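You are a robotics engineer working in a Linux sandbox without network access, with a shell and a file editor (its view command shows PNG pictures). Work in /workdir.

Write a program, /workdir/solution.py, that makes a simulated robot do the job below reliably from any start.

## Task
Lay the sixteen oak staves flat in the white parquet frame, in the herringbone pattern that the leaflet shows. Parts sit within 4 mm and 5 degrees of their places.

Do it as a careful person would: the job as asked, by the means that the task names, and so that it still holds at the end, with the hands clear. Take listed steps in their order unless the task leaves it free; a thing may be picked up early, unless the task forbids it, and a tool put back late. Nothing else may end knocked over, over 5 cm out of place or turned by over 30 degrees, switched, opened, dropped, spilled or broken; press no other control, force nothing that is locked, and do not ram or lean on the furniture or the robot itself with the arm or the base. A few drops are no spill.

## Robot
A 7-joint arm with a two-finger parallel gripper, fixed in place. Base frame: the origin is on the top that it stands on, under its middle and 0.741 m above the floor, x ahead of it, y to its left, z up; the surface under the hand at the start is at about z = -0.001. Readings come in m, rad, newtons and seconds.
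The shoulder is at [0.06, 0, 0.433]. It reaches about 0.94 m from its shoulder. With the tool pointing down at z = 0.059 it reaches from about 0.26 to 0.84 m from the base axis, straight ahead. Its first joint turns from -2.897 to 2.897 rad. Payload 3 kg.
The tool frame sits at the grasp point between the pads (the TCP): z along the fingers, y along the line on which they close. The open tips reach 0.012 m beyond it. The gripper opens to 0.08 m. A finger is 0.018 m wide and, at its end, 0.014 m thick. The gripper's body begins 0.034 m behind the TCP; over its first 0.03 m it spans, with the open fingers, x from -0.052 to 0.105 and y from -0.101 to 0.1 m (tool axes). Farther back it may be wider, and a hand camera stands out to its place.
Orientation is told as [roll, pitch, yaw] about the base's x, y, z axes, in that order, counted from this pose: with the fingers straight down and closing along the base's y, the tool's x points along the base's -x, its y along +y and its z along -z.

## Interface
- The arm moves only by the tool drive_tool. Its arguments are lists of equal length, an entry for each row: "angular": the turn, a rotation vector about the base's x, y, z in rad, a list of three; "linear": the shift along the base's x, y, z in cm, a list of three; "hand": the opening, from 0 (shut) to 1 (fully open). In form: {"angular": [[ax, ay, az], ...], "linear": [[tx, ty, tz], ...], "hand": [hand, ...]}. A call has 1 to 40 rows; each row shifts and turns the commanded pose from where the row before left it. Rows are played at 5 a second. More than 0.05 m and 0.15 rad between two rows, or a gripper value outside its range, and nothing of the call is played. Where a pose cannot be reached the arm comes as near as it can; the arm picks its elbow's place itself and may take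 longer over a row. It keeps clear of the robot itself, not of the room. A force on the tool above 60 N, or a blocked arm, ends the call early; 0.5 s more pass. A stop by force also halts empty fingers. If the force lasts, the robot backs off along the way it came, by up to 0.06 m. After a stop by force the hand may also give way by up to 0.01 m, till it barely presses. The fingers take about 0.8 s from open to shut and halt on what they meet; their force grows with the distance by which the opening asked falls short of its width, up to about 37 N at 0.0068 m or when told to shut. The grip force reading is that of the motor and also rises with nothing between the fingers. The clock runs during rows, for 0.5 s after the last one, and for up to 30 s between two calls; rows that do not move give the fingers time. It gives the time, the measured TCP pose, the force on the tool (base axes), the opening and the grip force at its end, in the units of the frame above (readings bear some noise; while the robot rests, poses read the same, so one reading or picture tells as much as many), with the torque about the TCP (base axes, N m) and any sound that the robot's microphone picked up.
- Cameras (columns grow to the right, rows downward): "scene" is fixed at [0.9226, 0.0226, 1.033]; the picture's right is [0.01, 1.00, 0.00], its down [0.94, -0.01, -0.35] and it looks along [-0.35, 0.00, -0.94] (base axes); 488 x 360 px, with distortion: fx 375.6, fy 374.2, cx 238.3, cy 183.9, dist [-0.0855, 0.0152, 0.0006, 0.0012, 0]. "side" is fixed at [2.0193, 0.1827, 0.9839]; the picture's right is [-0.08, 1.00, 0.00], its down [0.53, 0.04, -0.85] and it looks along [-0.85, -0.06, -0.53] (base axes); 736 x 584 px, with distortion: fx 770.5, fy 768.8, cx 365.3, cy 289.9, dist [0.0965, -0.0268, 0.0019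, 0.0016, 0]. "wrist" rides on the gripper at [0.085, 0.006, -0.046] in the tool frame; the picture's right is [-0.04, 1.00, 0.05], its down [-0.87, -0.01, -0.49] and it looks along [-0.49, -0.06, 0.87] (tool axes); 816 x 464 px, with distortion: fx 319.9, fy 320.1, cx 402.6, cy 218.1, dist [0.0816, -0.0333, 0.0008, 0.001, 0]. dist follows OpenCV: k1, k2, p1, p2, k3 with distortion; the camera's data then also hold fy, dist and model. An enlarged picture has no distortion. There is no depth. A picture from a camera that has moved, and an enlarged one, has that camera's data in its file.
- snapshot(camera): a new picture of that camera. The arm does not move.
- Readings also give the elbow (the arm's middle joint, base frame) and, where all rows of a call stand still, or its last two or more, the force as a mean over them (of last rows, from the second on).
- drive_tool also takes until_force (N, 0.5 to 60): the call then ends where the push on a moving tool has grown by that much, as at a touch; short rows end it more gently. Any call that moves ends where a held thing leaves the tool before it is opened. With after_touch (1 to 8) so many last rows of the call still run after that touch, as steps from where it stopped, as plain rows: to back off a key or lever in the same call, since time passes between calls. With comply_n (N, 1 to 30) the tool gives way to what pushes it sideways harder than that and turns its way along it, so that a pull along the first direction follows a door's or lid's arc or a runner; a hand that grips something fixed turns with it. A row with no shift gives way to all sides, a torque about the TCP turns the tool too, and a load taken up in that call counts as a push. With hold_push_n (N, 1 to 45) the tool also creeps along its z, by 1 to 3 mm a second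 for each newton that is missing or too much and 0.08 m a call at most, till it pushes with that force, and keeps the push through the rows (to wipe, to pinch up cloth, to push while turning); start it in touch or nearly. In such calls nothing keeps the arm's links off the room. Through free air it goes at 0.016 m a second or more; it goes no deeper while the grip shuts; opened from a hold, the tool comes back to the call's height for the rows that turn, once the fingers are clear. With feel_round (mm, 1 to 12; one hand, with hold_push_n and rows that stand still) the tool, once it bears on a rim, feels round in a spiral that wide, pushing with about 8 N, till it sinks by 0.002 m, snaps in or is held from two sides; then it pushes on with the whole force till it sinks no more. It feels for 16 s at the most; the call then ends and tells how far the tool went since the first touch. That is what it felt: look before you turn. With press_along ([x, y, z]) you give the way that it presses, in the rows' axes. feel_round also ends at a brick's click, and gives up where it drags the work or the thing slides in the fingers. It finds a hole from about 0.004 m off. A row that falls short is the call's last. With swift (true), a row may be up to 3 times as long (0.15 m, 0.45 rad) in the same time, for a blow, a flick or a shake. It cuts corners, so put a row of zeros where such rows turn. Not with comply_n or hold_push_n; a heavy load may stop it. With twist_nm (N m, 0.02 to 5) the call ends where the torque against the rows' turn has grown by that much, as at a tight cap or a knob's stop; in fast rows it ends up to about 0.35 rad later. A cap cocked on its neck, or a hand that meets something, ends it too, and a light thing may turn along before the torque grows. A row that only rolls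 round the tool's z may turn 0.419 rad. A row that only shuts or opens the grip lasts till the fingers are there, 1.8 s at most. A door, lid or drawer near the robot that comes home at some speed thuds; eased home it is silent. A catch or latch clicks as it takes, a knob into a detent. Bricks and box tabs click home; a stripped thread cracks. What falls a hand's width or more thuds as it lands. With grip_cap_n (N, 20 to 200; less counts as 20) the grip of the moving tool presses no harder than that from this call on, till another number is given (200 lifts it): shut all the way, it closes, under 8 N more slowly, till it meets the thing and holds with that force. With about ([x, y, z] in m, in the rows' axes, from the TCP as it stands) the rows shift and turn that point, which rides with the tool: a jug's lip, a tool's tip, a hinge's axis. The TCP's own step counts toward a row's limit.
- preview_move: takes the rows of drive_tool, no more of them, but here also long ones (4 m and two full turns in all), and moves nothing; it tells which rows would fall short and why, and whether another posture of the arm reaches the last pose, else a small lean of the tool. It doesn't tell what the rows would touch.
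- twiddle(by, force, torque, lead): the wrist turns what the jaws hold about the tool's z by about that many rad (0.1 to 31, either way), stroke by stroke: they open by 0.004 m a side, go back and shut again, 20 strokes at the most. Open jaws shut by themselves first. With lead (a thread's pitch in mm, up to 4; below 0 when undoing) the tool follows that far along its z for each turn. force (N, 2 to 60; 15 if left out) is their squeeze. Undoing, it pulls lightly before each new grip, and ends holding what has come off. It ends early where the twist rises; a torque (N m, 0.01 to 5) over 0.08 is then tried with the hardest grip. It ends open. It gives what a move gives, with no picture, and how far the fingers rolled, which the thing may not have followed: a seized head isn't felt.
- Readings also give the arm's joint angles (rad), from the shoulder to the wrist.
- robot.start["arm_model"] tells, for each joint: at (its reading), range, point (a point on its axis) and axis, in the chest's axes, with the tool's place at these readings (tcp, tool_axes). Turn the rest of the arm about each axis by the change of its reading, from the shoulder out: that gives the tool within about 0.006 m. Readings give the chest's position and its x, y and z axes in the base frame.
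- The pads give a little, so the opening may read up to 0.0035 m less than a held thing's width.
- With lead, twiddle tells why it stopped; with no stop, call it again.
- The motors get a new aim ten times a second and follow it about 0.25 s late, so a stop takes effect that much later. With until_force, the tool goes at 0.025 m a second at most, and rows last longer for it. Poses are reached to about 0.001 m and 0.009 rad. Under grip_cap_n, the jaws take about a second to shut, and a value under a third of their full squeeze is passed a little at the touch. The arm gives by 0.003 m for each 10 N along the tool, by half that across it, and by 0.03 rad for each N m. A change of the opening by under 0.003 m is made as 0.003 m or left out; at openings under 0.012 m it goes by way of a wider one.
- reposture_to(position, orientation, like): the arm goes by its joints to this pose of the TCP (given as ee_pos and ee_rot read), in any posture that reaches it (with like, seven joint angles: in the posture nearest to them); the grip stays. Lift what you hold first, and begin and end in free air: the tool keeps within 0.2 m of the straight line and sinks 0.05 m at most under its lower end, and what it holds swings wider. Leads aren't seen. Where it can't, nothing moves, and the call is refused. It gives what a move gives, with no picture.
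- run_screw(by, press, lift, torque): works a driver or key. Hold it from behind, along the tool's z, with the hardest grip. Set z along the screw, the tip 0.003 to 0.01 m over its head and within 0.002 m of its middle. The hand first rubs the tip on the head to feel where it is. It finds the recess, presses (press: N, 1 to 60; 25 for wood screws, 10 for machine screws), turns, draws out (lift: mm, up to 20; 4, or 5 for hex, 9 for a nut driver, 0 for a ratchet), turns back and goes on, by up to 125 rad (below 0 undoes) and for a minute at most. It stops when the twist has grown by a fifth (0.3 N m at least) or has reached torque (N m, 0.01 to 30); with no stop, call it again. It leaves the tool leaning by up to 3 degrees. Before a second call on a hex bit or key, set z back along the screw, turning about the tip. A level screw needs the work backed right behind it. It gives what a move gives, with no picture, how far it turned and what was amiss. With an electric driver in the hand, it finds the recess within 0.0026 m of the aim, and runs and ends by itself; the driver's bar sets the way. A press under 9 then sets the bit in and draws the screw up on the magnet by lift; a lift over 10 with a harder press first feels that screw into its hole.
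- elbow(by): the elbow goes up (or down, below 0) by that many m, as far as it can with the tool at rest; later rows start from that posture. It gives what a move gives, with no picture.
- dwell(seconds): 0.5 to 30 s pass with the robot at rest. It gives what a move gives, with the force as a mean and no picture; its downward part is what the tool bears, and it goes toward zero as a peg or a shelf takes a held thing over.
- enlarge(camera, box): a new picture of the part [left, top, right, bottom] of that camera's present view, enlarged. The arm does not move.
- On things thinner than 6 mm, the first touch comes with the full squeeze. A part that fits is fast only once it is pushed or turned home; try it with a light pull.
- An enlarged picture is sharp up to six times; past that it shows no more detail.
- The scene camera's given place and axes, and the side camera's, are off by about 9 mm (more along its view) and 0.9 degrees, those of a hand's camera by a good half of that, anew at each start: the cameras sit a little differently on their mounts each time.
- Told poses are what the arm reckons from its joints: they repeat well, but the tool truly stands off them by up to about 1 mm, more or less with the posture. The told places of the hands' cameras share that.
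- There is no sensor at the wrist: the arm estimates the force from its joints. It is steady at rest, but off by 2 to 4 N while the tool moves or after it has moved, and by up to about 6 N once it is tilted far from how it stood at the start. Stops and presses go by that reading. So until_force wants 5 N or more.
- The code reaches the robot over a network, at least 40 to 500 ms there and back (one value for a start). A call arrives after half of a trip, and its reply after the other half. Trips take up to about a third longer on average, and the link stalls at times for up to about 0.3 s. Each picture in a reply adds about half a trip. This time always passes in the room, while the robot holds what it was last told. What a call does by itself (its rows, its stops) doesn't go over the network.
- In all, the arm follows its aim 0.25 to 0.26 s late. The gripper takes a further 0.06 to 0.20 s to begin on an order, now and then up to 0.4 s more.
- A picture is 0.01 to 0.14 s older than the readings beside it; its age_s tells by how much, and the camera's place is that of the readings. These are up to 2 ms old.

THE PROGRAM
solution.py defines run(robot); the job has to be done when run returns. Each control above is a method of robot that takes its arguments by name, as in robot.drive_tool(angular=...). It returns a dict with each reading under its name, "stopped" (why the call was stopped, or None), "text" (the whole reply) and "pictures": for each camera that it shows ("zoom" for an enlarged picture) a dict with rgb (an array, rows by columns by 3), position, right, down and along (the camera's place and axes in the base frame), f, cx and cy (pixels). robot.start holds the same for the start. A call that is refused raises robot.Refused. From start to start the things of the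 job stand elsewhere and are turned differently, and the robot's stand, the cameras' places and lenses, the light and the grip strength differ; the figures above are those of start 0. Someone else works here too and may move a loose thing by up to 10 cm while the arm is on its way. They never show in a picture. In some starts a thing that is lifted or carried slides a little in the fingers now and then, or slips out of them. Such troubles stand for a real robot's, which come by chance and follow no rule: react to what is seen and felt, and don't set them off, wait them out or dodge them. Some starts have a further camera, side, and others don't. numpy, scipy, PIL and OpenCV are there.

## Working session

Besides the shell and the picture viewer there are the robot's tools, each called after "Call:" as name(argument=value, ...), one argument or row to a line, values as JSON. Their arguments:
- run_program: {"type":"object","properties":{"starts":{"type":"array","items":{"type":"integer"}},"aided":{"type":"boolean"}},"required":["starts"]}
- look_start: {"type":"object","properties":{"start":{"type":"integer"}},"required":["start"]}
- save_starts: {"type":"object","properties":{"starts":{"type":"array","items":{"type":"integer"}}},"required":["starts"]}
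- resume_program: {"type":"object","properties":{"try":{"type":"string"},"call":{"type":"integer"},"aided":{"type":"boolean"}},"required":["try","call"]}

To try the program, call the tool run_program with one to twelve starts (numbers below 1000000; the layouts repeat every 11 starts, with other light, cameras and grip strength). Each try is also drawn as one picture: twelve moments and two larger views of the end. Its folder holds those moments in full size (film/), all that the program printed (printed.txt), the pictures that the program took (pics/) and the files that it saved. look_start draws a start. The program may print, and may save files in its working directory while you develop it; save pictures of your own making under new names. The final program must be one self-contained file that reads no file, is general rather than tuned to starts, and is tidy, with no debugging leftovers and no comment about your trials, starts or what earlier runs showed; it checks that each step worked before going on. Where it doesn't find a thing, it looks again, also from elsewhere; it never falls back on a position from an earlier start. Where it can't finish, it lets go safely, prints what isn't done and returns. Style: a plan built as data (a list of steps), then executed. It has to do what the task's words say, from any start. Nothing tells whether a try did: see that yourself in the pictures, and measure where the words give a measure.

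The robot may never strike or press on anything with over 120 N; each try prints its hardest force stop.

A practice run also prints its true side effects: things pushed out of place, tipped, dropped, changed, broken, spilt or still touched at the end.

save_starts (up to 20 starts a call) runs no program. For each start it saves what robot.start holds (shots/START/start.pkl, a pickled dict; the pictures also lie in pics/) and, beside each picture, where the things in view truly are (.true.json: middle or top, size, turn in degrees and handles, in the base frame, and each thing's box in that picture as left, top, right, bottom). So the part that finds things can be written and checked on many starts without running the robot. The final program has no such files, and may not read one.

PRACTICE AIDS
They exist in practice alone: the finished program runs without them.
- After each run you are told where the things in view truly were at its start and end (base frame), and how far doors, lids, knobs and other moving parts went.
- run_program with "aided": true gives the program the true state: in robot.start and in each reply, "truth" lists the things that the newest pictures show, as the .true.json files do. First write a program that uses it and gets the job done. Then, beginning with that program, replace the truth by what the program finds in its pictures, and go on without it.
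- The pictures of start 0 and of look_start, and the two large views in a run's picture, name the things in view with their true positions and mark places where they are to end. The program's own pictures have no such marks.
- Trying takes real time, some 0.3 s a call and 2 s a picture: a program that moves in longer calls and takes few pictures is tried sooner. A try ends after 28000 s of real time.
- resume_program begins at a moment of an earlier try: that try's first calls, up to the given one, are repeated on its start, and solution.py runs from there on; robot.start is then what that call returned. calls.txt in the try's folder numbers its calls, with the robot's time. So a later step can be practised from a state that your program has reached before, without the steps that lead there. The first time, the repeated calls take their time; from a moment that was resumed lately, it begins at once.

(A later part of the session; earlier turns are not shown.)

```bash
cd /workdir && cat src/g_eyes.py && cat src/d_staves.py
```

```text
# ---------------------------------------------------------------- looking

FRAME_MERIT = 0.33
STAVE_MERIT = 0.62
# Views in the frame's axes: the point looked at (x, y, height), the tool's yaw and lean, the distance.
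LEAFLET_VIEW = (0.0, 0.22, 0.1, np.pi / 2, 0.35, 0.33)
SURVEY_VIEWS = [(-0.28, 0.03, 0.0, -np.pi / 2, -0.55, 0.42), (0.0, 0.0, 0.0, -np.pi / 2, -0.3, 0.28),
                (0.26, 0.05, 0.0, -np.pi / 2, -0.3, 0.42), (0.28, 0.03, 0.0, 0.0, -0.1, 0.42),
                (0.0, 0.0, 0.0, 0.0, -0.1, 0.28), (-0.24, 0.06, 0.0, 2.3, -0.1, 0.42),
                (0.0, 0.0, 0.0, np.pi / 2, 0.0, 0.28)]


class Eyes:
    """Brings the hand camera to where it is needed and keeps the bench up to date."""

    def __init__(self, robot, arm, bench):
        self.robot, self.arm, self.bench = robot, arm, bench
        camera = View(robot.start["pictures"]["wrist"])
        self.camera = Box(camera.eye, camera.axes, np.zeros(3)).relative(*arm.pose)
        self.mount = None
        self.survey = []

    def view_of(self, picture):
        dump(self, picture) #D
        return View(picture, (*self.arm.pose, self.arm.gap), self.mount)

    def snap(self):
        return self.view_of(self.robot.snapshot(camera="wrist")["pictures"]["wrist"])

    def zoom(self, view, box):
        """An enlarged picture of the box, from where the view was just taken."""
        pixels = view.project(box.corners())[0]
        low = np.clip(pixels.min(axis=0) - 8, 0, view.size - 40)
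        high = np.clip(pixels.max(axis=0) + 8, low + 38, view.size - 1)
        reply = self.robot.enlarge(camera="wrist", box=[int(value) for value in (*low, *high)])
        return self.view_of(reply["pictures"]["zoom"])

    def look(self, point, yaw, lean, distance):
        """A picture of the point from that side, or None where the arm cannot take one."""
        axes, bench = tool_axes(yaw, lean), self.bench
        eye = point - distance * axes @ self.camera.axes[:, 2]
        pose = Pose(eye - axes @ self.camera.centre, axes)
        if not (self.arm.at_ease(pose) and self.arm.fits(pose, self.arm.gap, bench.obstacles(), margin=0.01)):
            return None
        try:
            self.arm.travel(pose, bench.obstacles())
        except Setback as setback:
            log('look failed', point, yaw, setback) #D
            return None
        return self.snap()

    def look_from(self, x, y, height, yaw, lean, distance):
        return self.look(self.bench.spot(x, y, height), self.bench.frame.yaw + yaw, lean, distance)

    def look_round(self, point, distance=0.3, count=2):
        """Pictures of the point from different sides."""
        views, yaws, ahead = [], [], heading(point - SHOULDER)
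        for more, lean, yaw in itertools.product((0, 0.12), (-0.25, 0, -0.5, -0.8), (0, 1.6, -1.4, 2.8)):
            eye = point - (distance + more) * tool_axes(ahead + yaw, lean) @ self.camera.axes[:, 2]
            hidden = any(box.grown(0.015).hides(eye, point) for box in (*STAND, self.bench.sheet))
            if len(views) < count and yaw not in yaws and not hidden:
                view = self.look(point, ahead + yaw, lean, distance + more)
                if view:
                    views.append(view)
                    yaws.append(yaw)
        if not views:
            raise Setback("the hand camera cannot be brought to look there")
        return views

    def find_frame(self, hints, table=0.0):
        """Looks at the hinted points, then all round, till the frame is seen; gives it and the view."""
        sweep = [at_height(SHOULDER + 0.45 * turn_z(angle)[:, 0], table) for angle in (0, 0.6, -0.6, 1.2, -1.2)]
        for point in (*hints, *sweep):
            view = self.look(point, heading(point - SHOULDER), -0.35, 0.5)
            merit, frame = spot_frame(view, table) if view else (0, None)
            if merit > FRAME_MERIT:
                frame, agreeing, seen = fit_frame(frame, [view], [0.01, 0.01, 1e-6, 0.05, 0.03], (0.008, 0.004, 0.003))
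                if agreeing > 0.5 * seen:
                    return face_label(frame, [view]), view
        raise Setback("the frame is not to be seen")

    def calibrate(self, floor=None):
        mount = np.zeros(6) if self.mount is None else self.mount
        mount, frame, agreement = calibrate_mount(self.bench.frame, self.survey, mount, floor)
        log('calibrate', len(self.survey), mount * 1000, frame.centre, frame.yaw, scale_of(frame), agreement) #D
        if agreement < 0.7:
            raise Setback("the views of the frame do not agree")
        self.mount, self.bench.frame = mount, frame
        for view in self.survey:
            view.remount(mount)

    def track_frame(self, views, covers=()):
        """Follows small shifts of the frame; tells whether it still lies where it was."""
        covers = [box.grown(0.002) for box in (*self.bench.staves(), self.bench.sheet, *STAND, *covers)]
        frame, agreeing, seen = fit_frame(self.bench.frame, views, [0.001, 0.001, 0.0001, 0.005, 1e-6],
                                          (0.005, 0.002, 0.001), covers)
        log(' frame', self.bench.frame.local(frame.centre) * 1000, np.degrees(frame.yaw - self.bench.frame.yaw), agreeing, seen) #D
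        if agreeing >= max(4, 0.4 * seen):
            self.bench.frame = replace(frame, centre=at_height(frame.centre, self.bench.frame.centre[2]))
        return seen < 8 or agreeing >= 0.4 * seen

    def refind_frame(self):
        old = self.bench.frame
        frame, view = self.find_frame([old.centre], old.bottom)
        self.bench.frame = replace(old, centre=at_height(frame.centre, old.centre[2]), axes=frame.axes)
        self.track_frame([view, *self.look_round(frame.centre)])

    def recognise(self, stave, views, spread, covers):
        """The stave as the views show it near its expected pose, or None."""
        found = search_pose(stave, views, spread, covers)
        found, agreement = fit_stave(found, views, spread, (0.0015, 0.001), covers)
        colours = face_colours(found, views, covers)
        log(' see', stave.kind, found.relative(stave.centre, stave.axes).centre * 1000, np.degrees(turn_between(np.eye(3), stave.axes.T @ found.axes)), agreement, len(colours) and np.median(paleness(colours, self.bench.tint)), share(woodiness(colours, self.bench.tint))) #D
        if agreement < 0.6 or share(woodiness(colours, self.bench.tint)) < 0.3:
            return None
        contrary = np.median(paleness(colours, self.bench.tint)) * (-1 if stave.pale else 1)
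        return found if contrary < 0.15 else None

    def stock(self, area, views):
        """Finds anew the staves that lie flat within the area; what else is found there is clutter."""
        bench = self.bench
        inside = [stave for stave in bench.loose if stave.top < bench.frame.bottom + 1.15 * THICK
                  and area.grown([-0.05, -0.05, 0.1]).distance(stave.centre) < 0
                  and any(view.shows(stave.corners(), [*STAND, bench.sheet]).all() for view in views)]
        bench.loose = [stave for stave in bench.loose if stave not in inside]
        missing = bench.missing()
        for merit, stave in find_staves(area, bench.scale, views, bench.tint, [bench.frame, bench.sheet, *STAND],
                                        [*bench.loose, *bench.clutter]):
            if merit < 0.8: log('  stock', stave.kind, stave.centre, merit) #D
            if merit > STAVE_MERIT and missing[stave.kind] > 0:
                missing[stave.kind] -= 1
                bench.loose.append(stave)
            elif merit > 0.4 and bench.outline is None:
                bench.clutter.append(Box(stave.centre, stave.axes, stave.half + [0.012, 0.004, 0.008]))


# ---------------------------------------------------------------- the staves

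FLAT = np.array([0.004, 0.004, 1e-6, 1e-6, 1e-6, 0.1])
FREE = np.array([0.004, 0.004, 0.003, 0.08, 0.08, 0.1])


def table_tint(frame, views):
    """The table's colour as logarithms: the commonest, and the coolest, one beside the frame."""
    grid = plane_grid(at_height(frame.centre, frame.bottom), frame.axes, (0.42, 0.14), 0.006)
    points = grid[frame.distance(grid) > 0.02]
    logs = np.log(np.concatenate([view.colours(points)[view.shows(points)] for view in views]) + 6)
    logs = logs[logs[:, 1] > np.percentile(logs[:, 1], 25)]
    warm = logs[:, 0] - logs[:, 2]
    low, high = np.percentile(warm, [10, 45])
    return logs[(warm > low) & (warm < high)].mean(axis=0)


def woodiness(rgb, tint):
    """From 0 for the table's colour to 1 for oak."""
    return np.clip(((np.log(rgb + 6) - tint) @ [1, -0.5, -0.5] - 0.07) / 0.12, 0, 1)


def paleness(rgb, tint):
    """Above 0 for pale oak, below 0 for dark oak."""
    red, green, blue = np.moveaxis(np.log(rgb + 6) - tint, -1, 0)
    return (green - blue) - 1.2 * (red - green) + 0.25 * (red - 0.18)


def top_points(stave, step=0.004):
    return plane_grid(stave.world([0, 0, stave.half[2]]), stave.axes, stave.half - 0.004, step).reshape(-1, 3)


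def overlap(stave, other):
    return other.distance(top_points(stave) - stave.half[2] * stave.axes[:, 2]).min() < 0


def seen_pieces(stave, view, covers):
    """The pieces of a stave's bevelled edges that the view shows; low edges in their own shadow are left out."""
    pieces, faces = box_outline(stave.half, 0.01, 0.002)
    facing = (faces * (stave.local(view.eye) - pieces.mean(axis=1) * stave.half)[:, None]).sum(axis=2)
    keep = (facing > 0).any(axis=1) & ((faces @ stave.axes[2]).min(axis=1) > -0.7)
    keep[keep] = view.shows(stave.world(pieces[keep].mean(axis=1) * stave.half), covers)
    nearer = np.eye(2)[facing.argmax(axis=1)]
    inset = np.where((facing.sum(axis=1) > 0)[:, None], nearer, 1 - nearer)
    inset[(facing > 0).all(axis=1)] = 0.5
    return (pieces - BEVEL * (inset[..., None] * faces).sum(axis=1)[:, None] / stave.half)[keep]


def fit_stave(stave, views, spread, reaches, covers=(), stretch=1e-6):
    """Refines a stave's pose, and its size by `stretch`; gives it and how well its edges agree."""
    def moved(values):
        return stave.nudged(values).grown([*values[6:], 0])

    def pieces_of(values, _):
        chosen = [(view, seen_pieces(moved(values), view, covers)) for view in views]

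        def model(trial):
            box = moved(trial)
            return [(view, box.world(pieces * box.half)) for view, pieces in chosen if len(pieces)]

        return model

    values, agree = fit_edges(np.zeros(8), [*spread, stretch, stretch], pieces_of, reaches)
    return moved(values), share(agree) if len(agree) > 7 else 0.0


def search_pose(stave, views, spread, covers=(), count=300):
    """Tries many poses round the given one, ever closer together, and keeps the best outline."""
    chance = np.random.default_rng(0)
    chosen = [(view, seen_pieces(stave, view, covers) * stave.half) for view in views]
    chosen = sorted((item for item in chosen if len(item[1])), key=lambda item: -len(item[1]))[:4]
    best = np.zeros((1, 6))
    for shrink, blur in ((1, 4), (0.4, 2), (0.2, 2), (0.1, 1)):
        changes = best[np.arange(count) % len(best)] + chance.normal(size=(count, 6)) * spread * shrink
        changes = np.vstack([np.zeros(6), best, changes])
        turns = Rotation.from_rotvec(changes[:, 3:]).as_matrix()
        merit = np.zeros(len(changes))
        for view, pieces in chosen:
            tried = stave.world(np.einsum("nij,pej->npei", turns, pieces) + changes[:, None, None, :3])
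            near = norm(view.eye - stave.centre) < 0.22
            merit += view.edge_merit(tried, blur if near else max(1, blur // 2)).sum(axis=1)
        merit *= 1 - 0.01 * norm(changes / spread)
        best = changes[np.argsort(-merit)[:count // 25]]
    return stave.nudged(best[0]) if chosen else stave


def with_grain(stave, view):
    """A square stave with its x along the grain that its top shows."""
    grid = plane_grid(stave.world([0, 0, stave.half[2]]), stave.axes, stave.half - 0.003, 0.0005)
    light = np.log(view.colours(grid).mean(axis=2) + 6)

    def stripes(image):
        thirds = np.array([part.mean(axis=1) for part in np.array_split(image, 3, axis=1)])
        first, second, third = thirds - ndimage.gaussian_filter1d(thirds, 6, axis=1, mode="nearest")
        return (first * second + second * third + first * third)[3:-3].mean()

    log('grain', stave.kind, stripes(light) * 1e4, stripes(light.T) * 1e4) #D
    return stave if stripes(light) >= stripes(light.T) else stave.nudged([0, 0, 0, 0, 0, np.pi / 2])


def face_colours(stave, views, covers=()):
    points = top_points(stave)
    return np.concatenate([view.colours(points)[view.shows(points, covers)] for view in views])


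def wood_map(grid, thick, views, tint, covers):
    """For each point of a level grid: is there wood from it up to a stave's thickness in all views?"""
    doubt, weight = np.zeros(grid.shape[:2]), np.zeros(grid.shape[:2])
    for view in views:
        top = grid + thick * UP
        counts = view.shows(top, covers) * np.clip(view.steepness(top) - 0.45, 0, None)
        wood = np.minimum(*(woodiness(view.colours(level), tint) for level in (top, grid + 0.006 * UP)))
        doubt += counts * (1 - wood) ** 2
        weight += counts
    return (np.exp(-6 * doubt / np.maximum(weight, 1e-6)) * (weight > 0.02)).astype(np.float32)


def stave_guesses(grid, wood, step, scale):
    """Rectangles of the staves' sizes that hold wood and have none round them."""
    guesses = []
    for yaw in np.radians(np.arange(0, 180, 5)):
        image, back = turned_image(wood, yaw)
        for cells in (1, 2, 3):
            size = 2 * stave_half(cells, scale)[:2] / step
            inside, core, whole = (window_mean(image, size + more) for more in (-1, 1, 5))
            ring = (whole * np.prod(size + 5) - core * np.prod(size + 1)) / (np.prod(size + 5) - np.prod(size + 1))
            merit = inside - 0.8 * ring
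            for row, column in np.argwhere((merit > 0.2) & (merit == cv2.dilate(merit, np.ones((9, 9))))):
                x, y = back @ [column, row, 1]
                centre = grid[0, 0] + x * (grid[0, 1] - grid[0, 0]) + y * (grid[1, 0] - grid[0, 0])
                half = stave_half(cells, scale)
                axes = turn_z(yaw + heading(grid[0, 1] - grid[0, 0]))
                guesses.append((merit[row, column], Stave(centre + half[2] * UP, axes, half, cells)))
    kept = []
    for merit, guess in sorted(guesses, key=lambda item: -item[0]):
        rivals = [(better, other) for better, other in kept if norm(other.centre - guess.centre) < 0.07]
        if not any(other.distance(guess.centre) < 0 and (merit < better - 0.2 or (
                other.cells == guess.cells and norm(other.centre - guess.centre) < 0.02)) for better, other in rivals):
            kept.append((merit, guess))
    return kept


def weakest_side(stave, views, covers):
    """How clearly the least clear of the four top edges shows."""
    pieces, faces = box_outline(stave.half, 0.007, 0.004)
    sides = faces.sum(axis=1)
    pieces = stave.world(pieces * stave.half)
    merits = np.array([view.edge_merit(pieces, 1) for view in views])
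    shown = np.array([view.shows(pieces.mean(axis=1), covers) for view in views])
    counted = [shown & (sides == side).all(axis=1) for side in ([1, 0, 1], [-1, 0, 1], [0, 1, 1], [0, -1, 1])]
    return min(share(merits[chosen]) for chosen in counted)


def find_staves(area, scale, views, tint, covers, known=()):
    """What may be staves lying flat within the area, a level box on the table, with merits, best first."""
    step = 0.002
    grid = plane_grid(area.centre, area.axes, area.half, step)
    wood = wood_map(grid, THICK * scale, views, tint, covers)
    for box in (*covers, *known):
        wood[box.distance(grid + 0.005 * UP) < 0.001] = 0
    judged = []
    for merit, guess in stave_guesses(grid, wood, step, scale):
        above = [view for view in views if view.steepness(guess.centre) > 0.45]
        stave = search_pose(guess, above, FLAT, (*covers, *known), 100)
        stave, agreement = fit_stave(stave, above, FLAT, (0.002, 0.002), (*covers, *known))
        if agreement > 0.4 and len(face_colours(stave, above, covers)):
            stave.pale = bool(np.median(paleness(face_colours(stave, above, covers), tint)) > 0)
            judged.append(((merit + agreement + weakest_side(stave, above, covers)) / 3, stave))
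    found = []
    for merit, stave in sorted(judged, key=lambda item: -item[0] - 0.03 * item[1].cells):
        if not any(overlap(stave, other) for other in (*known, *(other for _, other in found))):
            found.append((merit, stave))
    return found
```

```bash
cd /workdir && sed -n 1,175p src/b_vision.py; cd dev; cat ed.py rec.py rep.py suffix.py load.py t7.py
```

```text
# ---------------------------------------------------------------- pictures

COLOUR_MIX = np.array([[0.33, 0.34, 0.33], [1.5, -1.5, 0.0], [0.5, 0.5, -1.0]], np.float32)
CLEAR_EDGE = 0.025


class View:
    """A picture with its camera; `hand` is the tool's place, axes and opening for a hand camera."""

    def __init__(self, picture, hand=None, mount=None):
        self.rgb = np.asarray(picture["rgb"], np.float32)
        self.size = np.array(self.rgb.shape[1::-1])
        self.focal = np.array([picture["f"], picture.get("fy", picture["f"])])
        self.middle = np.array([picture["cx"], picture["cy"]])
        self.dist = np.asarray(picture.get("dist", np.zeros(5)), float)
        told = np.column_stack([picture["right"], picture["down"], picture["along"]])
        self.told = np.asarray(picture["position"], float), Rotation.from_matrix(told).as_matrix()
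        self.hand = hand
        radius = np.linspace(0, 2.2, 221)
        bent = radius * (1 + self.dist[0] * radius ** 2 + self.dist[1] * radius ** 4 + self.dist[4] * radius ** 6)
        self.widest = radius[np.argmax(np.append(np.diff(bent) < 0.002, True))]
        self.tensors = {}
        self.remount(mount)

    def remount(self, mount):
        """Corrects the told camera pose by a shift and a turn in the camera's axes."""
        margin = 0.012 if mount is None else 0.002
        mount = np.zeros(6) if mount is None else mount
        self.eye = self.told[0] + self.told[1] @ mount[:3]
        self.axes = self.told[1] @ turn(mount[3:])
        self.fingers = []
        if self.hand:
            self.fingers = [box.grown(margin).carried(*self.hand[:2]) for box in finger_boxes(self.hand[2])]

    def project(self, points):
        """Pixels of the points, and whether each lies in the picture."""
        seen = (points - self.eye) @ self.axes
        depth = np.maximum(seen[..., 2], 1e-3)
        x, y = seen[..., 0] / depth, seen[..., 1] / depth
        square = x * x + y * y
        ahead = (seen[..., 2] > 0.01) & (square < self.widest ** 2)
        square = np.minimum(square, self.widest ** 2)
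        k1, k2, p1, p2, k3 = self.dist
        gain = 1 + square * (k1 + square * (k2 + square * k3))
        pixels = np.stack([x * gain + 2 * p1 * x * y + p2 * (square + 2 * x * x),
                           y * gain + p1 * (square + 2 * y * y) + 2 * p2 * x * y], axis=-1)
        pixels = pixels * self.focal + self.middle
        return pixels, ahead & (pixels > 2).all(axis=-1) & (pixels < self.size - 3).all(axis=-1)

    def shows(self, points, covers=()):
        shown = self.project(points)[1]
        for box in (*self.fingers, *covers):
            shown[shown] = ~box.hides(self.eye, points[shown])
        return shown

    def steepness(self, points):
        return (self.eye - points)[..., 2] / norm(self.eye - points)

    def colours(self, points):
        return sample(self.rgb, self.project(points)[0])

    def edge_merit(self, pieces, blur):
        """From 0 to 1: how clearly the colour changes across each piece of line."""
        if blur not in self.tensors:
            mixed = cv2.GaussianBlur(self.rgb @ COLOUR_MIX.T, (0, 0), blur)
            gy, gx = (g * blur / (mixed[..., :1] + 15) for g in np.gradient(mixed, axis=(0, 1)))
            self.tensors[blur] = np.dstack([(gx * gx).sum(2), (gx * gy).sum(2), (gy * gy).sum(2)])
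        ends, shown = self.project(pieces)
        xx, xy, yy = np.moveaxis(sample(self.tensors[blur], ends.mean(axis=-2)), -1, 0)
        nx, ny = np.moveaxis(normals_of(ends[..., 0, :], ends[..., 1, :]), -1, 0)
        across = xx * nx * nx + 2 * xy * nx * ny + yy * ny * ny
        strength = np.sqrt(np.maximum(across - 4 * (xx + yy - across), 0))
        return np.tanh(strength / (2 * CLEAR_EDGE)) * shown.all(axis=-1)


def sample(image, pixels):
    flat = np.asarray(pixels, np.float32).reshape(-1, 2)
    padded = np.zeros((len(flat) // 1024 + 1, 1024, 2), np.float32)
    padded.reshape(-1, 2)[:len(flat)] = np.clip(flat, -1e4, 1e4)
    values = cv2.remap(image, padded, None, cv2.INTER_LINEAR, borderMode=cv2.BORDER_REPLICATE)
    return values.reshape(-1, *image.shape[2:])[:len(flat)].reshape(*pixels.shape[:-1], *image.shape[2:])


def plane_grid(centre, axes, half, step):
    """Points on a plane; columns run along its x and rows along its y."""
    xs, ys = (np.arange(-int(h / step), int(h / step) + 1) * step for h in half[:2])
    return centre + xs[None, :, None] * axes[:, 0] + ys[:, None, None] * axes[:, 1]


def warmth(rgb):
    return np.log((rgb[..., 0] + 6) / (rgb[..., 2] + 6))


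def normals_of(first, second):
    along = second - first
    along = along / np.maximum(norm(along), 1e-9)[..., None]
    return np.stack([along[..., 1], -along[..., 0]], axis=-1)


def trace_edges(view, pieces, reach, bright_side=None):
    """Finds the edge near each piece of line (n x 2 x 3): its pixel, its normal and its strength."""
    ends = view.project(pieces)[0]
    middles = view.project(pieces.mean(axis=1))[0]
    normals = normals_of(ends[:, 0], ends[:, 1])
    shares = np.linspace(0, 1, 9)[None, :, None]
    line = view.project(pieces[:, :1] * (1 - shares) + pieces[:, 1:] * shares)[0]
    limits = np.maximum(reach * view.focal[0] / ((pieces.mean(axis=1) - view.eye) @ view.axes[:, 2]), 1.6)
    offsets = np.arange(-2 * np.ceil(limits.max()) - 5, 2 * np.ceil(limits.max()) + 6) / 2
    profiles = sample(view.rgb, line[:, None] + offsets[None, :, None, None] * normals[:, None, None]).mean(axis=2)
    slopes = 2 * ndimage.gaussian_filter1d(profiles, 1.5, axis=1, order=1)
    slopes /= profiles.mean(axis=(1, 2), keepdims=True) + 15
    if bright_side is None:
        strength = norm(slopes @ COLOUR_MIX.T)
    else:
        inward = view.project(pieces.mean(axis=1) * 0.98 + bright_side * 0.02)[0] - middles
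        strength = slopes[..., 1:].mean(axis=2) * np.sign((inward * normals).sum(axis=1))[:, None]
    peaks = np.zeros(strength.shape, bool)
    peaks[:, 1:-1] = (strength[:, 1:-1] >= strength[:, :-2]) & (strength[:, 1:-1] > strength[:, 2:])
    away = abs(offsets)[None] / limits[:, None]
    merit = np.where(peaks & (away <= 1), strength * (1 - 0.5 * away ** 2), 0)
    rows, best = np.arange(len(pieces)), merit.argmax(axis=1).clip(1, len(offsets) - 2)
    before, peak, after = (strength[rows, best + k] for k in (-1, 0, 1))
    shift = offsets[best] + 0.25 * np.clip((before - after) / np.minimum(before - 2 * peak + after, -1e-9), -1, 1)
    return middles + shift[:, None] * normals, normals, np.where(merit.max(axis=1) > 0, peak, 0)


def box_outline(half, length, margin):
    """A box's edges cut into pieces, in units of its half sizes, with the two faces at each piece."""
    pieces, faces = [], []
    for axis, first, second in itertools.product(range(3), (-1, 1), (-1, 1)):
        sides = np.eye(3)[[(axis + 1) % 3, (axis + 2) % 3]] * [[first], [second]]
        ticks = np.linspace(-1, 1, max(1, round(2 * half[axis] / length)) + 1) * (1 - margin / half[axis])
        for ends in zip(ticks, ticks[1:]):
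            pieces.append(sides.sum(axis=0) + np.outer(ends, np.eye(3)[axis]))
            faces.append(sides)
    return np.array(pieces), np.array(faces)


def fit_edges(values, spread, pieces_of, reaches, bright_side=None):
    """Adjusts values till modelled edges lie on seen ones.

    pieces_of(values, reach) gives a function from values to (view, pieces) pairs. Returns the
    values and, for each piece, whether a clear edge lies on it.
    """
    prior, spread = np.array(values, float), np.asarray(spread, float)
    values, agree = prior, np.zeros(0, bool)
    for reach in reaches:
        model = pieces_of(values, reach)
        traced = [trace_edges(view, pieces, reach, bright_side) for view, pieces in model(values)]
        if not traced:
            break
        pixels, normals, strength = (np.concatenate(part) for part in zip(*traced))
        weights = np.clip(strength / (2 * CLEAR_EDGE), 0, 1)
        slack = np.concatenate([0.5 + 0.0002 * view.focal[0] / norm(pieces[:, 0] - view.eye)
                                for view, pieces in model(values)])

        def misses(trial):
            modelled = np.concatenate([view.project(pieces.mean(axis=1))[0] for view, pieces in model(trial)])
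            return ((modelled - pixels) * normals).sum(axis=1) / slack

        miss = misses(values)
        slopes = np.column_stack([(misses(values + 1e-5 * unit) - miss) / 1e-5 for unit in np.eye(len(values))])
        change = np.zeros(len(values))
        for tolerance in (8, 4, 2, 1, 1, 0.7, 0.7):
            trust = 4 * weights / (1 + ((miss + slopes @ change) / tolerance) ** 2)
            change = -np.linalg.solve(slopes.T @ (trust[:, None] * slopes) + np.diag(spread ** -2.0),
                                      slopes.T @ (trust * miss) + (values - prior) / spread ** 2)
        values = values + change
        agree = (abs(misses(values)) < 1.8) & (strength > CLEAR_EDGE)
    return values, agree


def turned_image(image, angle):
    """The image turned about its middle on a canvas that holds it, and the map back to its pixels."""
    high, wide = image.shape[:2]
import glob
def ed(name,*pairs):
    p=glob.glob(f'/workdir/src/{name}*.py')[0]; s=open(p).read()
    for a,b in zip(pairs[::2],pairs[1::2]):
        if isinstance(a,tuple):
            i=s.index(a[0]); j=s.index(a[1],i+1) if a[1] else len(s); s=s[:i]+b+s[j:]
        else:
            assert s.count(a)==1,(s.count(a),a); s=s.replace(a,b)
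    open(p,'w').write(s)
from load import *
import sol
def unplain(x):
    if isinstance(x,list): return [unplain(i) for i in x]
    if isinstance(x,tuple):
        if x[0]=='dict': return {unplain(k):unplain(v) for k,v in x[1]}
        return getattr(sol,x[0])(**{k:unplain(v) for k,v in x[1]})
    return x
def state(s):
    b,h=unplain(s); b.laid={next(p for p in b.places if p==k):v for k,v in b.laid.items()}; return b,h
class Run:
    def __init__(s,name):
        s.dir=sorted(glob.glob(f'/workdir/runs/*{name}' if '_' in str(name) else f'/workdir/runs/*_start{name}'))[-1]
        s.L=pickle.load(open(s.dir+'/log.pkl','rb')); s.start=s.L['start']
        s.pics=[f for f in sorted(glob.glob(s.dir+'/pics/*.png')+glob.glob(s.dir+'/pics/*.jpg')) if not f.split('/')[-1].startswith('000')]
    def view(s,i):
        d=s.L['snaps'][i]; return View(dict(d['pic'],rgb=cv2.imread(s.pics[i if i>=0 else i-1])[:,:,::-1]),d['hand'],d['mount'])
    def state(s,i): return state(s.L['snaps'][i]['state'])
    def arm(s,i):
        a=Arm(s); d=s.L['snaps'][i]; a.reading={'ee_pos':d['hand'][0],'ee_rot':Rotation.from_matrix(d['hand'][1]@DOWNWARD).as_euler('xyz'),'finger_gap':d['hand'][2],'joint angles':d['q']}; return a
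    def shown(s,i,k=1):
        v=s.view(i); b,h=s.state(i)
        return draw(v,[b.frame,*b.staves()]+([h.carried(*v.hand[:2])] if h else []),k=k)
from rec import *
import re
for d in sorted(glob.glob(f'/workdir/runs/{sys.argv[1]}_start*'),key=lambda d:int(d.split('start')[-1])):
    r=Run(d.split('/')[-1]); b,_=state(r.L['state']); T=r.L['end']; msg=''
    if T and b.places:
        F=[t for t in T if 'frame' in t['name']]
        if F:
            c=np.array(F[0]['centre']); E=[]
            for t in T:
                if 'stave' in t['name']: E.append(min(norm((np.array(t['centre'])-c)@b.frame.axes-b.ideal(p).centre) for p in b.places if p.kind==t['name'])*1000)
            F0=[t for t in r.start['truth'] if 'frame' in t['name']]
            msg=f'ok {sum(e<4 for e in E)}/{len(E)} worst {max([e for e in E if e<10] or [0]):.1f} frame moved {norm(np.array(F0[0]["centre"])-c)*1000:.0f}'
    print('==',d.split('/')[-1],'laid',len(b.laid),msg); step=''
    for l in open(d+'/out.txt'):
        if l.startswith('STEP'): step=''.join(re.findall(r'(?:column|row) (\d)',l))
        elif re.search(sys.argv[2] if len(sys.argv)>2 else 'SETB|STOP|SOUND|Error|File|noway|^short|skim|END|failed',l): print('  ',step,l.rstrip()[:210])


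import pickle, time, traceback, copy
JOBS, SNAPS, OUT = [], [], []
def _f(a):
    if isinstance(a, (np.ndarray, list)):
        a = np.array(a, float); return '[' + ' '.join(f'{x:.3f}' if abs(a).max() < .9 else f'{x:.1f}' for x in a.ravel()) + ']'
    return f'{a:.3g}' if isinstance(a, (float, np.floating)) else str(a)
def log(*a):
    line = ' '.join(map(_f, a))
    if OUT: OUT[0].write(line + '\n'); OUT[0].flush()
    else: print(line)
def dump(eyes, picture):
    SNAPS.append(dict(pic={k: v for k, v in picture.items() if k != 'rgb'}, hand=(*eyes.arm.pose, eyes.arm.gap), mount=eyes.mount, q=eyes.arm.joints,
                      state=_plain((eyes.bench, JOBS[0].held))))
    log('  pic', len(SNAPS) - 1)
def _plain(x):
    if isinstance(x, (list, tuple)): return [_plain(i) for i in x]
    if isinstance(x, dict): return ('dict', [(_plain(k), _plain(v)) for k, v in x.items()])
    if hasattr(x, '__dataclass_fields__'): return (type(x).__name__, [(k, _plain(getattr(x, k))) for k in x.__dataclass_fields__])
    return x
_run = run
def run(robot):
    OUT.append(open('out.txt', 'w'))
    try: _run(robot)
    except Exception: log(traceback.format_exc()); print('CRASH')
    end = robot.snapshot(camera='wrist').get('truth')
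    log('END', JOBS[0].arm.reading['time'], round(time.process_time()))
    pickle.dump(dict(snaps=SNAPS, end=end, start={k: v for k, v in robot.start.items() if k != 'pictures'}, state=_plain((JOBS[0].bench, JOBS[0].held))), open('log.pkl', 'wb'))
import glob,pickle,sys,time
src=''.join(open(f).read() for f in sorted(glob.glob('/workdir/src/*.py')))
src+=open('/workdir/dev/suffix.py').read()
if open('/workdir/dev/sol.py').read()!=src: open('/workdir/dev/sol.py','w').write(src)
from sol import *
from mont import mont
np.set_printoptions(precision=4,suppress=True,linewidth=200)
def survey(s):
    L=pickle.load(open(glob.glob(f'/workdir/runs/00[67]_start{s}/log.pkl')[0],'rb'))
    V=[View(l['pic'],(np.array(l['pos']),Rotation.from_euler('xyz',l['rot']).as_matrix()@DOWNWARD,l['gap'])) for l in L[:-1]]
    return V,L[-1]
def draw(view,boxes,im=None,col=(0,255,0),k=1):
    if im is None: im=cv2.resize(np.clip(view.rgb[:,:,::-1]*1.2,0,255).astype(np.uint8),None,fx=k,fy=k,interpolation=cv2.INTER_CUBIC)
    for b in boxes:
        P,F=box_outline(b.half,.01,0); e=b.local(view.eye)/b.half
        P=P[((F@e)>1).any(1)]
        u,ok=view.project(b.world(P*b.half))
        for (p,q),o in zip(((u+.5)*k-.5)*16,ok.all(1)):
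            if o: cv2.line(im,tuple(p.astype(int)),tuple(q.astype(int)),col,1,cv2.LINE_AA,4)
    return im
STARTS=(11,1,2,3,4,5,6,7,8,9,10)
from load import *
cal=pickle.load(open('cal.pkl','rb')); sheets=pickle.load(open('sheets.pkl','rb')); ST=pickle.load(open('staves.pkl','rb'))
class R: pass
V,T=survey(2); [v.remount(cal[2][0]) for v in V]; places=laying_order(read_pattern(sheets[2],V[7]))
for s in map(int,sys.argv[1:]):
    r=R(); r.start=pickle.load(open(f'/workdir/shots/{s}/start.pkl','rb')); arm=Arm(r)
    b=Bench(cal[s][1],sheets[s],places=places,loose=list(ST[s]))
    b.outline=cv2.convexHull(np.vstack([x.corners()[:,:2] for x in (b.frame,*b.loose)]).astype(np.float32))
    line=f'{s}: '
    hard=[x.centre for x in b.loose if not any(grips(arm,x,b.obstacles(x)))]
    for p in places:
        t=time.time()
        C=[x for x in b.loose if (x.cells,x.pale)==(p.cells,p.pale)]
        G=[(g,placing(arm,b,p,x.relative(*g.pose))) for x in C for g in grips(arm,x,b.obstacles(x))]
        if G: g,pl=min(G,key=lambda g:g[0].cost+g[1][1]*50+4*min([.2]+[norm(h-g[0].stave.centre) for h in hard])); st=g.stave; line+=f'{g.cost:.1f}'+(f'S{pl[1]*1000:.0f}' if pl[1] else '')+' '
        else:
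          for k in range(4):
            for st in C:
                d=freeing_drag(arm,b,st)
                if d: break
            if d: break
            g=next(g for x in sorted(b.loose,key=lambda x:x.distance(st.centre)) for g in grips(arm,x,b.obstacles(x)))
            pk=parking(arm,b,g.stave,g.stave.relative(*g.pose),st.centre); line+=f'park({g.stave.distance(st.centre):.2f},{pk is not None}) '; b.loose.remove(g.stave); b.loose.append(pk or g.stave)
          line+=f'[{st.cells} {st.centre[:2].round(2)} '+(f'{d.stave is st} {(d.moved.centre-d.stave.centre)[:2].round(2)} sw{wrap(d.moved.yaw-d.stave.yaw):.1f} {d.start.angles.round(1)}' if d else 'NONE')+f' {time.time()-t:.0f}s] '
        b.loose.remove(st); b.laid[p]=b.ideal(p)
    print(line,flush=True)
```

```bash
cd /workdir && grep -H -E "^ drag|^ skim|^ park" -A0 runs/01[01]_start*/out.txt | cut -c1-260; echo; grep -A8 "^ skim" runs/011_start0/out.txt | cut -c1-200 | head -40; cd dev; python3 rep.py 011 'SETB|STOP|END'
```

```text
runs/010_start8/out.txt: drag short pale stave [0.334 -0.151 0.017] [0.002 0.011 -0.000] [-0.504 -0.000 0.000] True 0.196 [-0.8 -1.0 6.5] None
--
runs/010_start8/out.txt: drag long pale stave [0.589 -0.434 0.005] [-0.017 0.011 0.000] [-0.688 -0.000 0.000] True -0.469 [1.7 0.3 2.2] None
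--
runs/010_start8/out.txt: drag square dark stave [0.472 -0.147 0.017] [-0.001 0.004 0.000] [-0.605 -0.000 0.000] True 0.0967 [0.8 -0.4 5.3] None
--
runs/010_start8/out.txt: drag square pale stave [0.115 -0.154 0.005] [0.010 -0.100 0.000] [-1.6 -0.8 0.0] True 0.424 [-1.4 1.6 0.9] None
--
runs/010_start8/out.txt: drag square pale stave [0.115 -0.154 0.005] [-0.016 -0.099 0.000] [-1.4 -0.8 0.0] True 0.643 [-1.4 0.3 0.2] None
--
runs/010_start8/out.txt: drag square pale stave [0.115 -0.155 0.005] [-0.015 -0.099 0.000] [-1.8 -0.8 0.0] True 0.532 [-1.8 0.7 0.6] None
--
runs/010_start8/out.txt: drag square pale stave [0.115 -0.155 0.005] [-0.015 -0.099 0.000] [-1.5 -0.8 -0.0] True 0.554 [-2.0 -0.1 1.2] None
--
runs/010_start8/out.txt: drag square pale stave [0.115 -0.156 0.005] [-0.015 -0.099 0.000] [-1.6 -0.8 -0.0] True 0.438 [-0.7 0.2 2.1] None
--
runs/010_start8/out.txt: drag square pale stave [0.115 -0.157 0.005] [-0.015 -0.099 0.000] [-1.3 -0.8 0.0] True 0.405 [-0.3 -1.7 1.8] None
--
runs/010_start8/out.txt: drag square pale stave [0.115 -0.157 0.005] [-0.016 -0.099 0.000] [-1.3 -0.8 0.0] True 0.205 [-1.8 -0.7 1.6] None
--
runs/010_start8/out.txt: drag square pale stave [0.115 -0.157 0.005] [-0.014 -0.099 0.000] [-1.7 -0.8 0.0] True 0.54 [-1.7 1.0 -0.5] None
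--
runs/010_start8/out.txt: drag square pale stave [0.115 -0.158 0.005] [-0.015 -0.099 0.000] [-1.7 -0.8 -0.0] True 0.445 [-1.5 2.0 0.3] None
--
runs/010_start8/out.txt: drag square pale stave [0.115 -0.157 0.005] [-0.015 -0.099 0.000] [-1.8 -0.8 0.0] True 0.48 [-1.8 1.7 0.4] None
--
runs/010_start8/out.txt: drag square pale stave [0.115 -0.158 0.005] [-0.013 -0.099 0.000] [-1.4 -0.8 0.0] True 0.488 [-1.7 0.7 2.3] None
--
runs/010_start8/out.txt: drag square pale stave [0.114 -0.163 0.005] [-0.014 -0.099 0.000] [-1.6 -0.8 -0.0] True 0.223 [-1.6 1.5 0.6] None
--
runs/010_start8/out.txt: drag square pale stave [0.113 -0.173 0.005] [0.007 -0.080 0.000] [1.6 0.4 -0.0] True 0.737 [-1.4 0.6 0.6] None
--
runs/010_start8/out.txt: drag square pale stave [0.114 -0.174 0.005] [-0.011 -0.079 0.000] [2.2 0.5 0.0] True 0.444 [-0.4 1.8 8.2] None
--
runs/010_start8/out.txt: drag long pale stave [0.736 -0.416 0.005] [-0.023 0.044 0.000] [-0.512 0.190 -0.009] True -0.554 [1.3 0.1 3.2] None
--
runs/010_start8/out.txt: drag long pale stave [0.583 -0.354 0.005] [0.019 -0.007 0.000] [-0.595 -0.000 0.000] True -0.269 [-2.5 1.4 3.9] None
--
runs/010_start8/out.txt: drag long dark stave [0.232 -0.177 0.005] [-0.027 -0.022 0.000] [-1.3 -0.0 0.0] True 0.431 [-0.2 2.0 4.3] None
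--
runs/011_start0/out.txt: drag square pale stave [0.171 -0.076 0.009] [0.122 -0.028 0.000] [-0.1 -1.0 0.0] True -0.104 [-2.7 -0.5 -0.3] None
--
runs/011_start0/out.txt: drag square pale stave [0.173 -0.079 0.009] [0.121 -0.031 0.000] [-0.0 -0.9 0.0] True -0.0691 [-2.7 2.8 1.0] None
--
runs/011_start0/out.txt: skim time: 248.3
--
runs/011_start0/out.txt: drag square pale stave [0.176 -0.081 0.009] [0.146 -0.035 0.000] [-0.1 -1.0 0.0] True -0.0399 [-2.0 0.8 -1.0] None
--
runs/011_start0/out.txt: drag square pale stave [0.176 -0.079 0.009] [0.122 -0.027 0.000] [-0.2 -1.0 -0.0] True 0.057 [-4.3 2.7 0.3] None
--
runs/011_start0/out.txt: drag square pale stave [0.175 -0.080 0.009] [0.124 -0.016 0.000] [-0.1 -1.0 -0.0] True -0.034 [-1.9 1.7 -1.5] None
--
runs/011_start0/out.txt: drag square pale stave [0.175 -0.080 0.009] [0.124 -0.016 0.000] [-0.0 -0.9 0.0] True 0.0912 [-2.7 1.1 -0.4] None
--
runs/011_start0/out.txt: drag square pale stave [0.176 -0.080 0.009] [0.124 -0.017 0.000] [-0.1 -0.9 -0.0] True 0.032 [-4.0 -0.3 0.7] None
--
runs/011_start0/out.txt: drag square pale stave [0.176 -0.080 0.009] [0.124 -0.016 0.000] [-0.1 -1.0 -0.0] True 0.0869 [-4.0 0.7 0.1] None
--
runs/011_start0/out.txt: skim time: 567.7
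--
runs/011_start1/out.txt: drag square dark stave [0.172 -0.048 0.009] [0.012 -0.016 0.000] [0.6 -1.0 0.3] True -0.723 [-0.3 1.0 8.2] None
--
runs/011_start1/out.txt: drag square dark stave [0.184 -0.066 0.009] [0.124 -0.015 0.000] [0.4 -0.9 0.0] True -0.409 [0.8 0.2 9.3] None
--
runs/011_start1/out.txt: drag square dark stave [0.286 -0.078 0.009] [0.008 -0.018 0.000] [-0.331 -0.000 0.000] True -0.0317 [0.1 2.0 6.3] None
--
runs/011_start1/out.txt: drag short pale stave [0.224 -0.138 0.009] [0.038 -0.033 0.000] [2.3 0.0 -0.0] True 0.38 [0.4 0.7 5.8] None
--
runs/011_start1/out.txt: drag square dark stave [0.173 0.140 0.009] [0.159 -0.152 0.000] [-0.1 -0.9 0.5] True -0.771 [-2.3 4.0 17.3] None
--
runs/011_start1/out.txt: drag long dark stave [0.821 0.336 0.009] [-0.078 -0.017 0.000] [0.621 0.496 0.000] True 0.031 [-0.2 2.3 5.8] None
--
runs/011_start2/out.txt: drag square pale stave [0.195 -0.113 0.002] [0.100 -0.003 0.000] [3.0 0.5 0.0] True 0.0875 [-8.3 0.6 9.1] None
--
runs/011_start2/out.txt: drag short dark stave [0.744 0.281 0.002] [0.017 0.011 0.000] [0.389 -0.000 0.000] True 0.0897 [-5.0 -0.4 5.1] None
--
runs/011_start2/out.txt: drag square pale stave [0.244 0.126 0.002] [0.035 0.005 0.000] [2.6 0.0 0.0] True 0.522 [-4.9 -0.2 8.2] None
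--
runs/011_start2/out.txt: park [0.562 0.353 0.002]
--
runs/011_start3/out.txt: park [0.393 -0.025 0.002]
--
runs/011_start3/out.txt: drag square dark stave [0.171 -0.055 0.002] [0.133 -0.069 0.000] [-0.4 -1.0 -0.0] True -0.785 [-2.2 4.6 -2.3] None
--
runs/011_start3/out.txt: drag square dark stave [0.178 -0.059 0.002] [0.110 -0.059 0.000] [-0.1 -1.0 0.0] True -0.772 [-1.7 3.9 -1.4] None
--
runs/011_start3/out.txt: drag square dark stave [0.183 -0.061 0.002] [0.111 -0.057 0.000] [3.1 0.6 0.0] True -0.983 [-5.7 4.6 7.2] None
--
runs/011_start3/out.txt: drag square pale stave [0.555 0.543 0.002] [0.045 -0.022 0.000] [2.9 0.2 0.0] True -0.34 [-3.0 2.7 4.0] None
--
runs/011_start3/out.txt: drag square dark stave [0.223 0.031 0.002] [0.096 -0.028 0.000] [3.6 0.3 -0.0] True -0.646 [-2.4 0.0 8.9] None
--
runs/011_start3/out.txt: drag square dark stave [0.303 0.007 0.002] [0.011 -0.017 0.000] [0.030 -0.000 0.000] True -0.535 [-0.9 4.0 6.3] None
--
runs/011_start3/out.txt: drag short dark stave [0.712 0.420 0.002] [-0.032 0.015 0.000] [1.1 0.1 0.0] True 0.282 [1.9 -0.6 2.3] None
--
runs/011_start3/out.txt: drag long dark stave [0.815 0.317 0.002] [-0.063 -0.018 0.000] [0.365 0.379 0.002] True -0.214 [0.8 -0.3 2.6] None
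--
runs/011_start4/out.txt: drag long dark stave [0.825 0.204 0.006] [-0.048 0.014 0.000] [0.103 0.187 -0.003] True -0.129 [0.8 -0.5 2.4] None
--
runs/011_start4/out.txt: drag square pale stave [0.184 0.000 0.006] [0.105 -0.147 0.000] [3.3 0.5 -0.2] True -0.186 [-2.4 1.0 6.4] None
--
runs/011_start4/out.txt: drag short pale stave [0.761 0.369 0.006] [-0.050 0.007 0.000] [0.293 0.188 -0.002] True 0.0644 [1.8 0.8 2.3] None
--
runs/011_start4/out.txt: drag square dark stave [0.271 0.077 0.006] [0.033 -0.011 0.000] [1.6 0.0 0.0] True 0.24 [-1.6 1.8 5.5] None
--
runs/011_start4/out.txt: drag long dark stave [0.850 0.262 0.006] [-0.080 -0.001 0.000] [0.203 0.510 -0.002] True 0.168 [1.4 0.3 2.1] None
--
runs/011_start5/out.txt: drag short pale stave [0.329 -0.106 0.016] [0.001 0.005 -0.000] [-0.377 -0.000 0.000] True 0.0352 [2.0 -2.9 5.4] None
--
runs/011_start5/out.txt: park [0.219 -0.210 0.004]
--
runs/011_start5/out.txt: park [0.219 -0.210 0.004]
--
runs/011_start5/out.txt: park [0.219 -0.210 0.004]

 skim time: 248.3
ee_pos: [0.3563, -0.1098, 0.0439]
ee_rot: [0.206, 0.831, -0.349]
ft_force: [-0.7, 0.3, -0.1]
wrist_torque: [-0.14, -0.09, 0.25]
finger_gap: 0.0
grasp_force: 28.6
joint angles: [-0.524, 0.731, 0.082, 2.267, 0.103, 0.988, -0.093]
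elbow: [0.2992, -0.13, 0.614]
--
 skim time: 567.7
ee_pos: [0.2991, -0.0962, 0.0417]
ee_rot: [0.011, 0.95, -0.103]
ft_force: [-2.4, 0.8, 1.8]
wrist_torque: [-0.28, 0.0, 0.15]
finger_gap: 0.0
grasp_force: 28.4
joint angles: [-0.318, 0.73, 0.017, 2.365, -0.192, 0.998, -0.003]
elbow: [0.3189, -0.084, 0.6131]
== 011_start0 laid 1 ok 1/15 worst 1.2 frame moved 0
   15 SETBACK the hand did not get over the stave 250 20 None
   15 SETBACK no square pale stave came free 454 32 None
   15 SETBACK the hand did not get over the stave 569 37 None
   15 END 569 145
== 011_start1 laid 16 ok 15/15 worst 1.9 frame moved 0
    END 935 100
== 011_start2 laid 7 ok 6/15 worst 2.1 frame moved 0
   45 STOP stopped in row 4: the held thing left the tool; the commanded pose is now the measured one [0.760 0.291 0.064] [0.2 1.3 0.4 1.0 -0.4 0.9 -2.1] [-2.3 -0.7 -1.1]
   45 SETBACK the short dark stave slipped out of the fingers 332 32 stopped in row 4: the held thing left the tool; the commanded pose is now the measured one
   66 SETBACK the square pale stave does not sit in the fingers as expected 470 44 None
   66 STOP stopped in row 4: the held thing left the tool; the commanded pose is now the measured one [0.563 0.352 0.064] [0.4 0.8 0.2 1.9 -0.3 0.5 -0.1] [-2.2 1.0 -0.2]
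   66 SETBACK the square pale stave slipped out of the fingers 489 45 stopped in row 4: the held thing left the tool; the commanded pose is now the measured one
   66 SETBACK the square pale stave does not sit in the fingers as expected 514 49 None
   66 END 514 69
== 011_start3 laid 16 ok 15/15 worst 2.7 frame moved 0
   23 SETBACK the long dark stave is not where it was 203 23 None
   23 SETBACK the long dark stave does not go into its slot 259 32 None
   41 SETBACK the fingers did not close on the square dark stave 916 77 None
    END 1.12e+03 124
== 011_start4 laid 16 ok 15/15 worst 1.5 frame moved 1
    END 795 95
== 011_start5 laid 7 ok 6/15 worst 2.2 frame moved 0
   66 SETBACK there is no free way for the arm 336 34 None
   66 SETBACK there is no free way for the arm 336 34 None
   66 SETBACK there is no free way for the arm 336 34 None
   66 END 336 57
```

```bash
cd /workdir/dev && cat build.py && python3 - <<'E'
import pickle,json,glob
for s in (0,8):
    f=glob.glob(f'/workdir/shots/{s}/pics/*scene*.true.json')
    print(f)
    for t in json.load(open(f[0])):
        if 'stave' in t['name']: print(s,t['name'],t.get('centre'),t.get('turn') or {k:v for k,v in t.items() if k not in('name','centre','box')})
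E
(time python3 t7.py 1 2 3 4 5 6 7 8 9 10 11) 2>&1 | sed -E 's/(0\.[0-9] )+/. /g' | cut -c1-700
```

```text
import glob,sys
src=''.join(open(f).read() for f in sorted(glob.glob('/workdir/src/*.py')))
if 'final' in sys.argv: src=''.join(l for l in src.splitlines(True) if not l.rstrip().endswith('#D'))
else: src+=open('/workdir/dev/suffix.py').read()
compile(src,'s','exec'); open('/workdir/solution.py','w').write(src); print(len(src.splitlines()),'lines')
['/workdir/shots/0/pics/000_scene.true.json']
1: . [1 [ 0.17 -0.05] True [0.01 0.02] sw. [-. -1.  -0. ] 13s] . [2 [ 0.22 -0.14] True [ 0.04 -0.03] sw. [ 2.2  0.  -0. ] 9s] . [1 [0.17 0.14] True [ 0.16 -0.15] sw. [-. -.  0.5] 14s] . [3 [0.82 0.34] True [-0.08 -0.02] sw. [. 0. ] 9s] 
2: . [1 [0.24 0.13] True [0.03 0.  ] sw. [2.7 0.  0. ] 12s] . [2 [0.74 0.28] True [0.02 0.01] sw. [ . -0.   0. ] 14s] . [1 [ .  -0.11] True [ 0.06 -0.06] sw. [ 2.9  . -0. ] 8s] . [2 [0.82 0.33] True [-0.07 -0.03] sw. [ .  . -0. ] 11s] [3 [0.74 0.43] True [-0.06  0.01] sw. [ .  . -0. ] 8s] 
3: . [1 [0.22 0.03] True [ 0.09 -0.09] sw. [-. -.  0. ] 15s] [1 [0.55 0.54] True [ 0.04 -0.02] sw. [-. -.  0. ] 10s] . 1.8 [1 [ 0.17 -0.05] True [ 0.11 -. ] sw. [-. -1.  -0. ] 9s] [2 [0.71 0.42] True [-0.03  0.01] sw. [ .  0.  -0. ] 8s] [3 [0.81 0.32] True [-0.06 -0.02] sw. [. 0. ] 9s] 
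4: . [3 [0.83 . ] True [-0.05  0.01] sw. [ .  . -0. ] 11s] . [1 [0.18 0.  ] True [0.15 0.01] sw. [-. -1.   0. ] 12s] [2 [0.76 0.37] True [-0.05  0.01] sw. [. 0. ] 10s] . [1 [0.27 0.08] True [ 0.03 -0.01] sw. [1.6 0.  0. ] 13s] . [3 [0.85 0.26] True [-0.08 -0.02] sw. [. 0. ] 10s] 
5: 0.1S6 . park(0.14,True) park(0.14,True) park(0.14,True) park(0.14,True) [1 [ 0.19 -0.  ] NONE 50s] . [1 [ 0.06 -0.15] True [ 0.01 -0.12] sw. [-1.6 -. -0. ] 9s] . [3 [ 0.77 -0.35] True [-0.02  0.04] sw. [-.  .  0. ] 8s] 
6: 0.1S6 . [1 [0.21 0.02] True [ .  -0.07] sw. [-. -.  0. ] 17s] . [1 [ 0.17 -0.08] True [ 0.08 -. ] sw. [ . -.  0. ] 9s] . [3 [0.85 0.27] True [-0.08 -0.01] sw. [ .  . -0. ] 9s] 
7: . [1 [0.21 0.11] True [0.04 0.07] sw. [2.9 . 0. ] 15s] [2 [ 0.28 -0.01] True [ 0.03 -0.  ] sw. [-. -0.  -0. ] 13s] . [3 [0.79 . ] True [-0.08 -0.02] sw. [. 0. ] 10s] [1 [ 0.19 -0.06] True [ 0.07 -. ] sw. [3.1 . 0. ] 10s] . 
8: 0.1S12 . [1 [ 0.11 -0.15] True [-0.02 -. ] sw. [-1.6 -.  0. ] 12s] . 1.8 [3 [ 0.59 -0.43] False [ 0.02 -0.01] sw. [-. -0.   0. ] 0s] . 
9: . [1 [ 0.24 -0.07] True [ 0.06 -0.03] sw. [ 2.5  . -0. ] 12s] . [1 [0.18 0.02] True [ 0.11 -0.14] sw. [3.3 . 0.2] 12s] . [3 [0.83 0.28] True [-0.08  0.02] sw. [ .  . -0. ] 9s] [1 [0.59 0.48] True [ 0.   -0.05] sw. [3.  . 0. ] 9s] [2 [0.72 0.41] True [-0.03  0.01] sw. [. 0.  0. ] 8s] [3 [0.28 0.02] True [ 0.04 -0.03] sw. [-. -. -0. ] 14s] 
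10: 1.2S18 . [1 [0.55 0.41] True [ 0.01 -0.05] sw. [-. -.  0. ] 11s] [1 [ 0.21 -0.03] True [ 0.06 -0.11] sw. [ . -.  0. ] 14s] [2 [0.73 0.39] True [-0.02 -0.01] sw. [ .  0.  -0. ] 8s] . [1 [0.19 0.03] True [ 0.12 -0.02] sw. [-. -1.   0.1] 12s] . [3 [0.82 0.29] True [-0.06  0.01] sw. [ .  . -0. ] 8s] 
11: . [1 [ 0.22 -0.04] True [ 0.07 -0.07] sw. [2.6 . 0. ] 14s] . 1.0 . [1 [0.58 . ] True [ 0.03 -0.07] sw. [ 2.8  . -0. ] 12s] [1 [ 0.17 -0.08] True [ 0.12 -0.03] sw. [ . -.  0. ] 11s] . [1 [0.66 0.46] True [ 0.   -0.03] sw. [ . -0.  -0. ] 8s] . [3 [0.84 0.21] True [-0.06  0.01] sw. [ .  . -0. ] 8s] 

real	9m11.336s
user	9m11.214s
sys	0m0.084sTraceback (most recent call last):
  File "<stdin>", line 6, in <module>
TypeError: string indices must be integers, not 'str'
```

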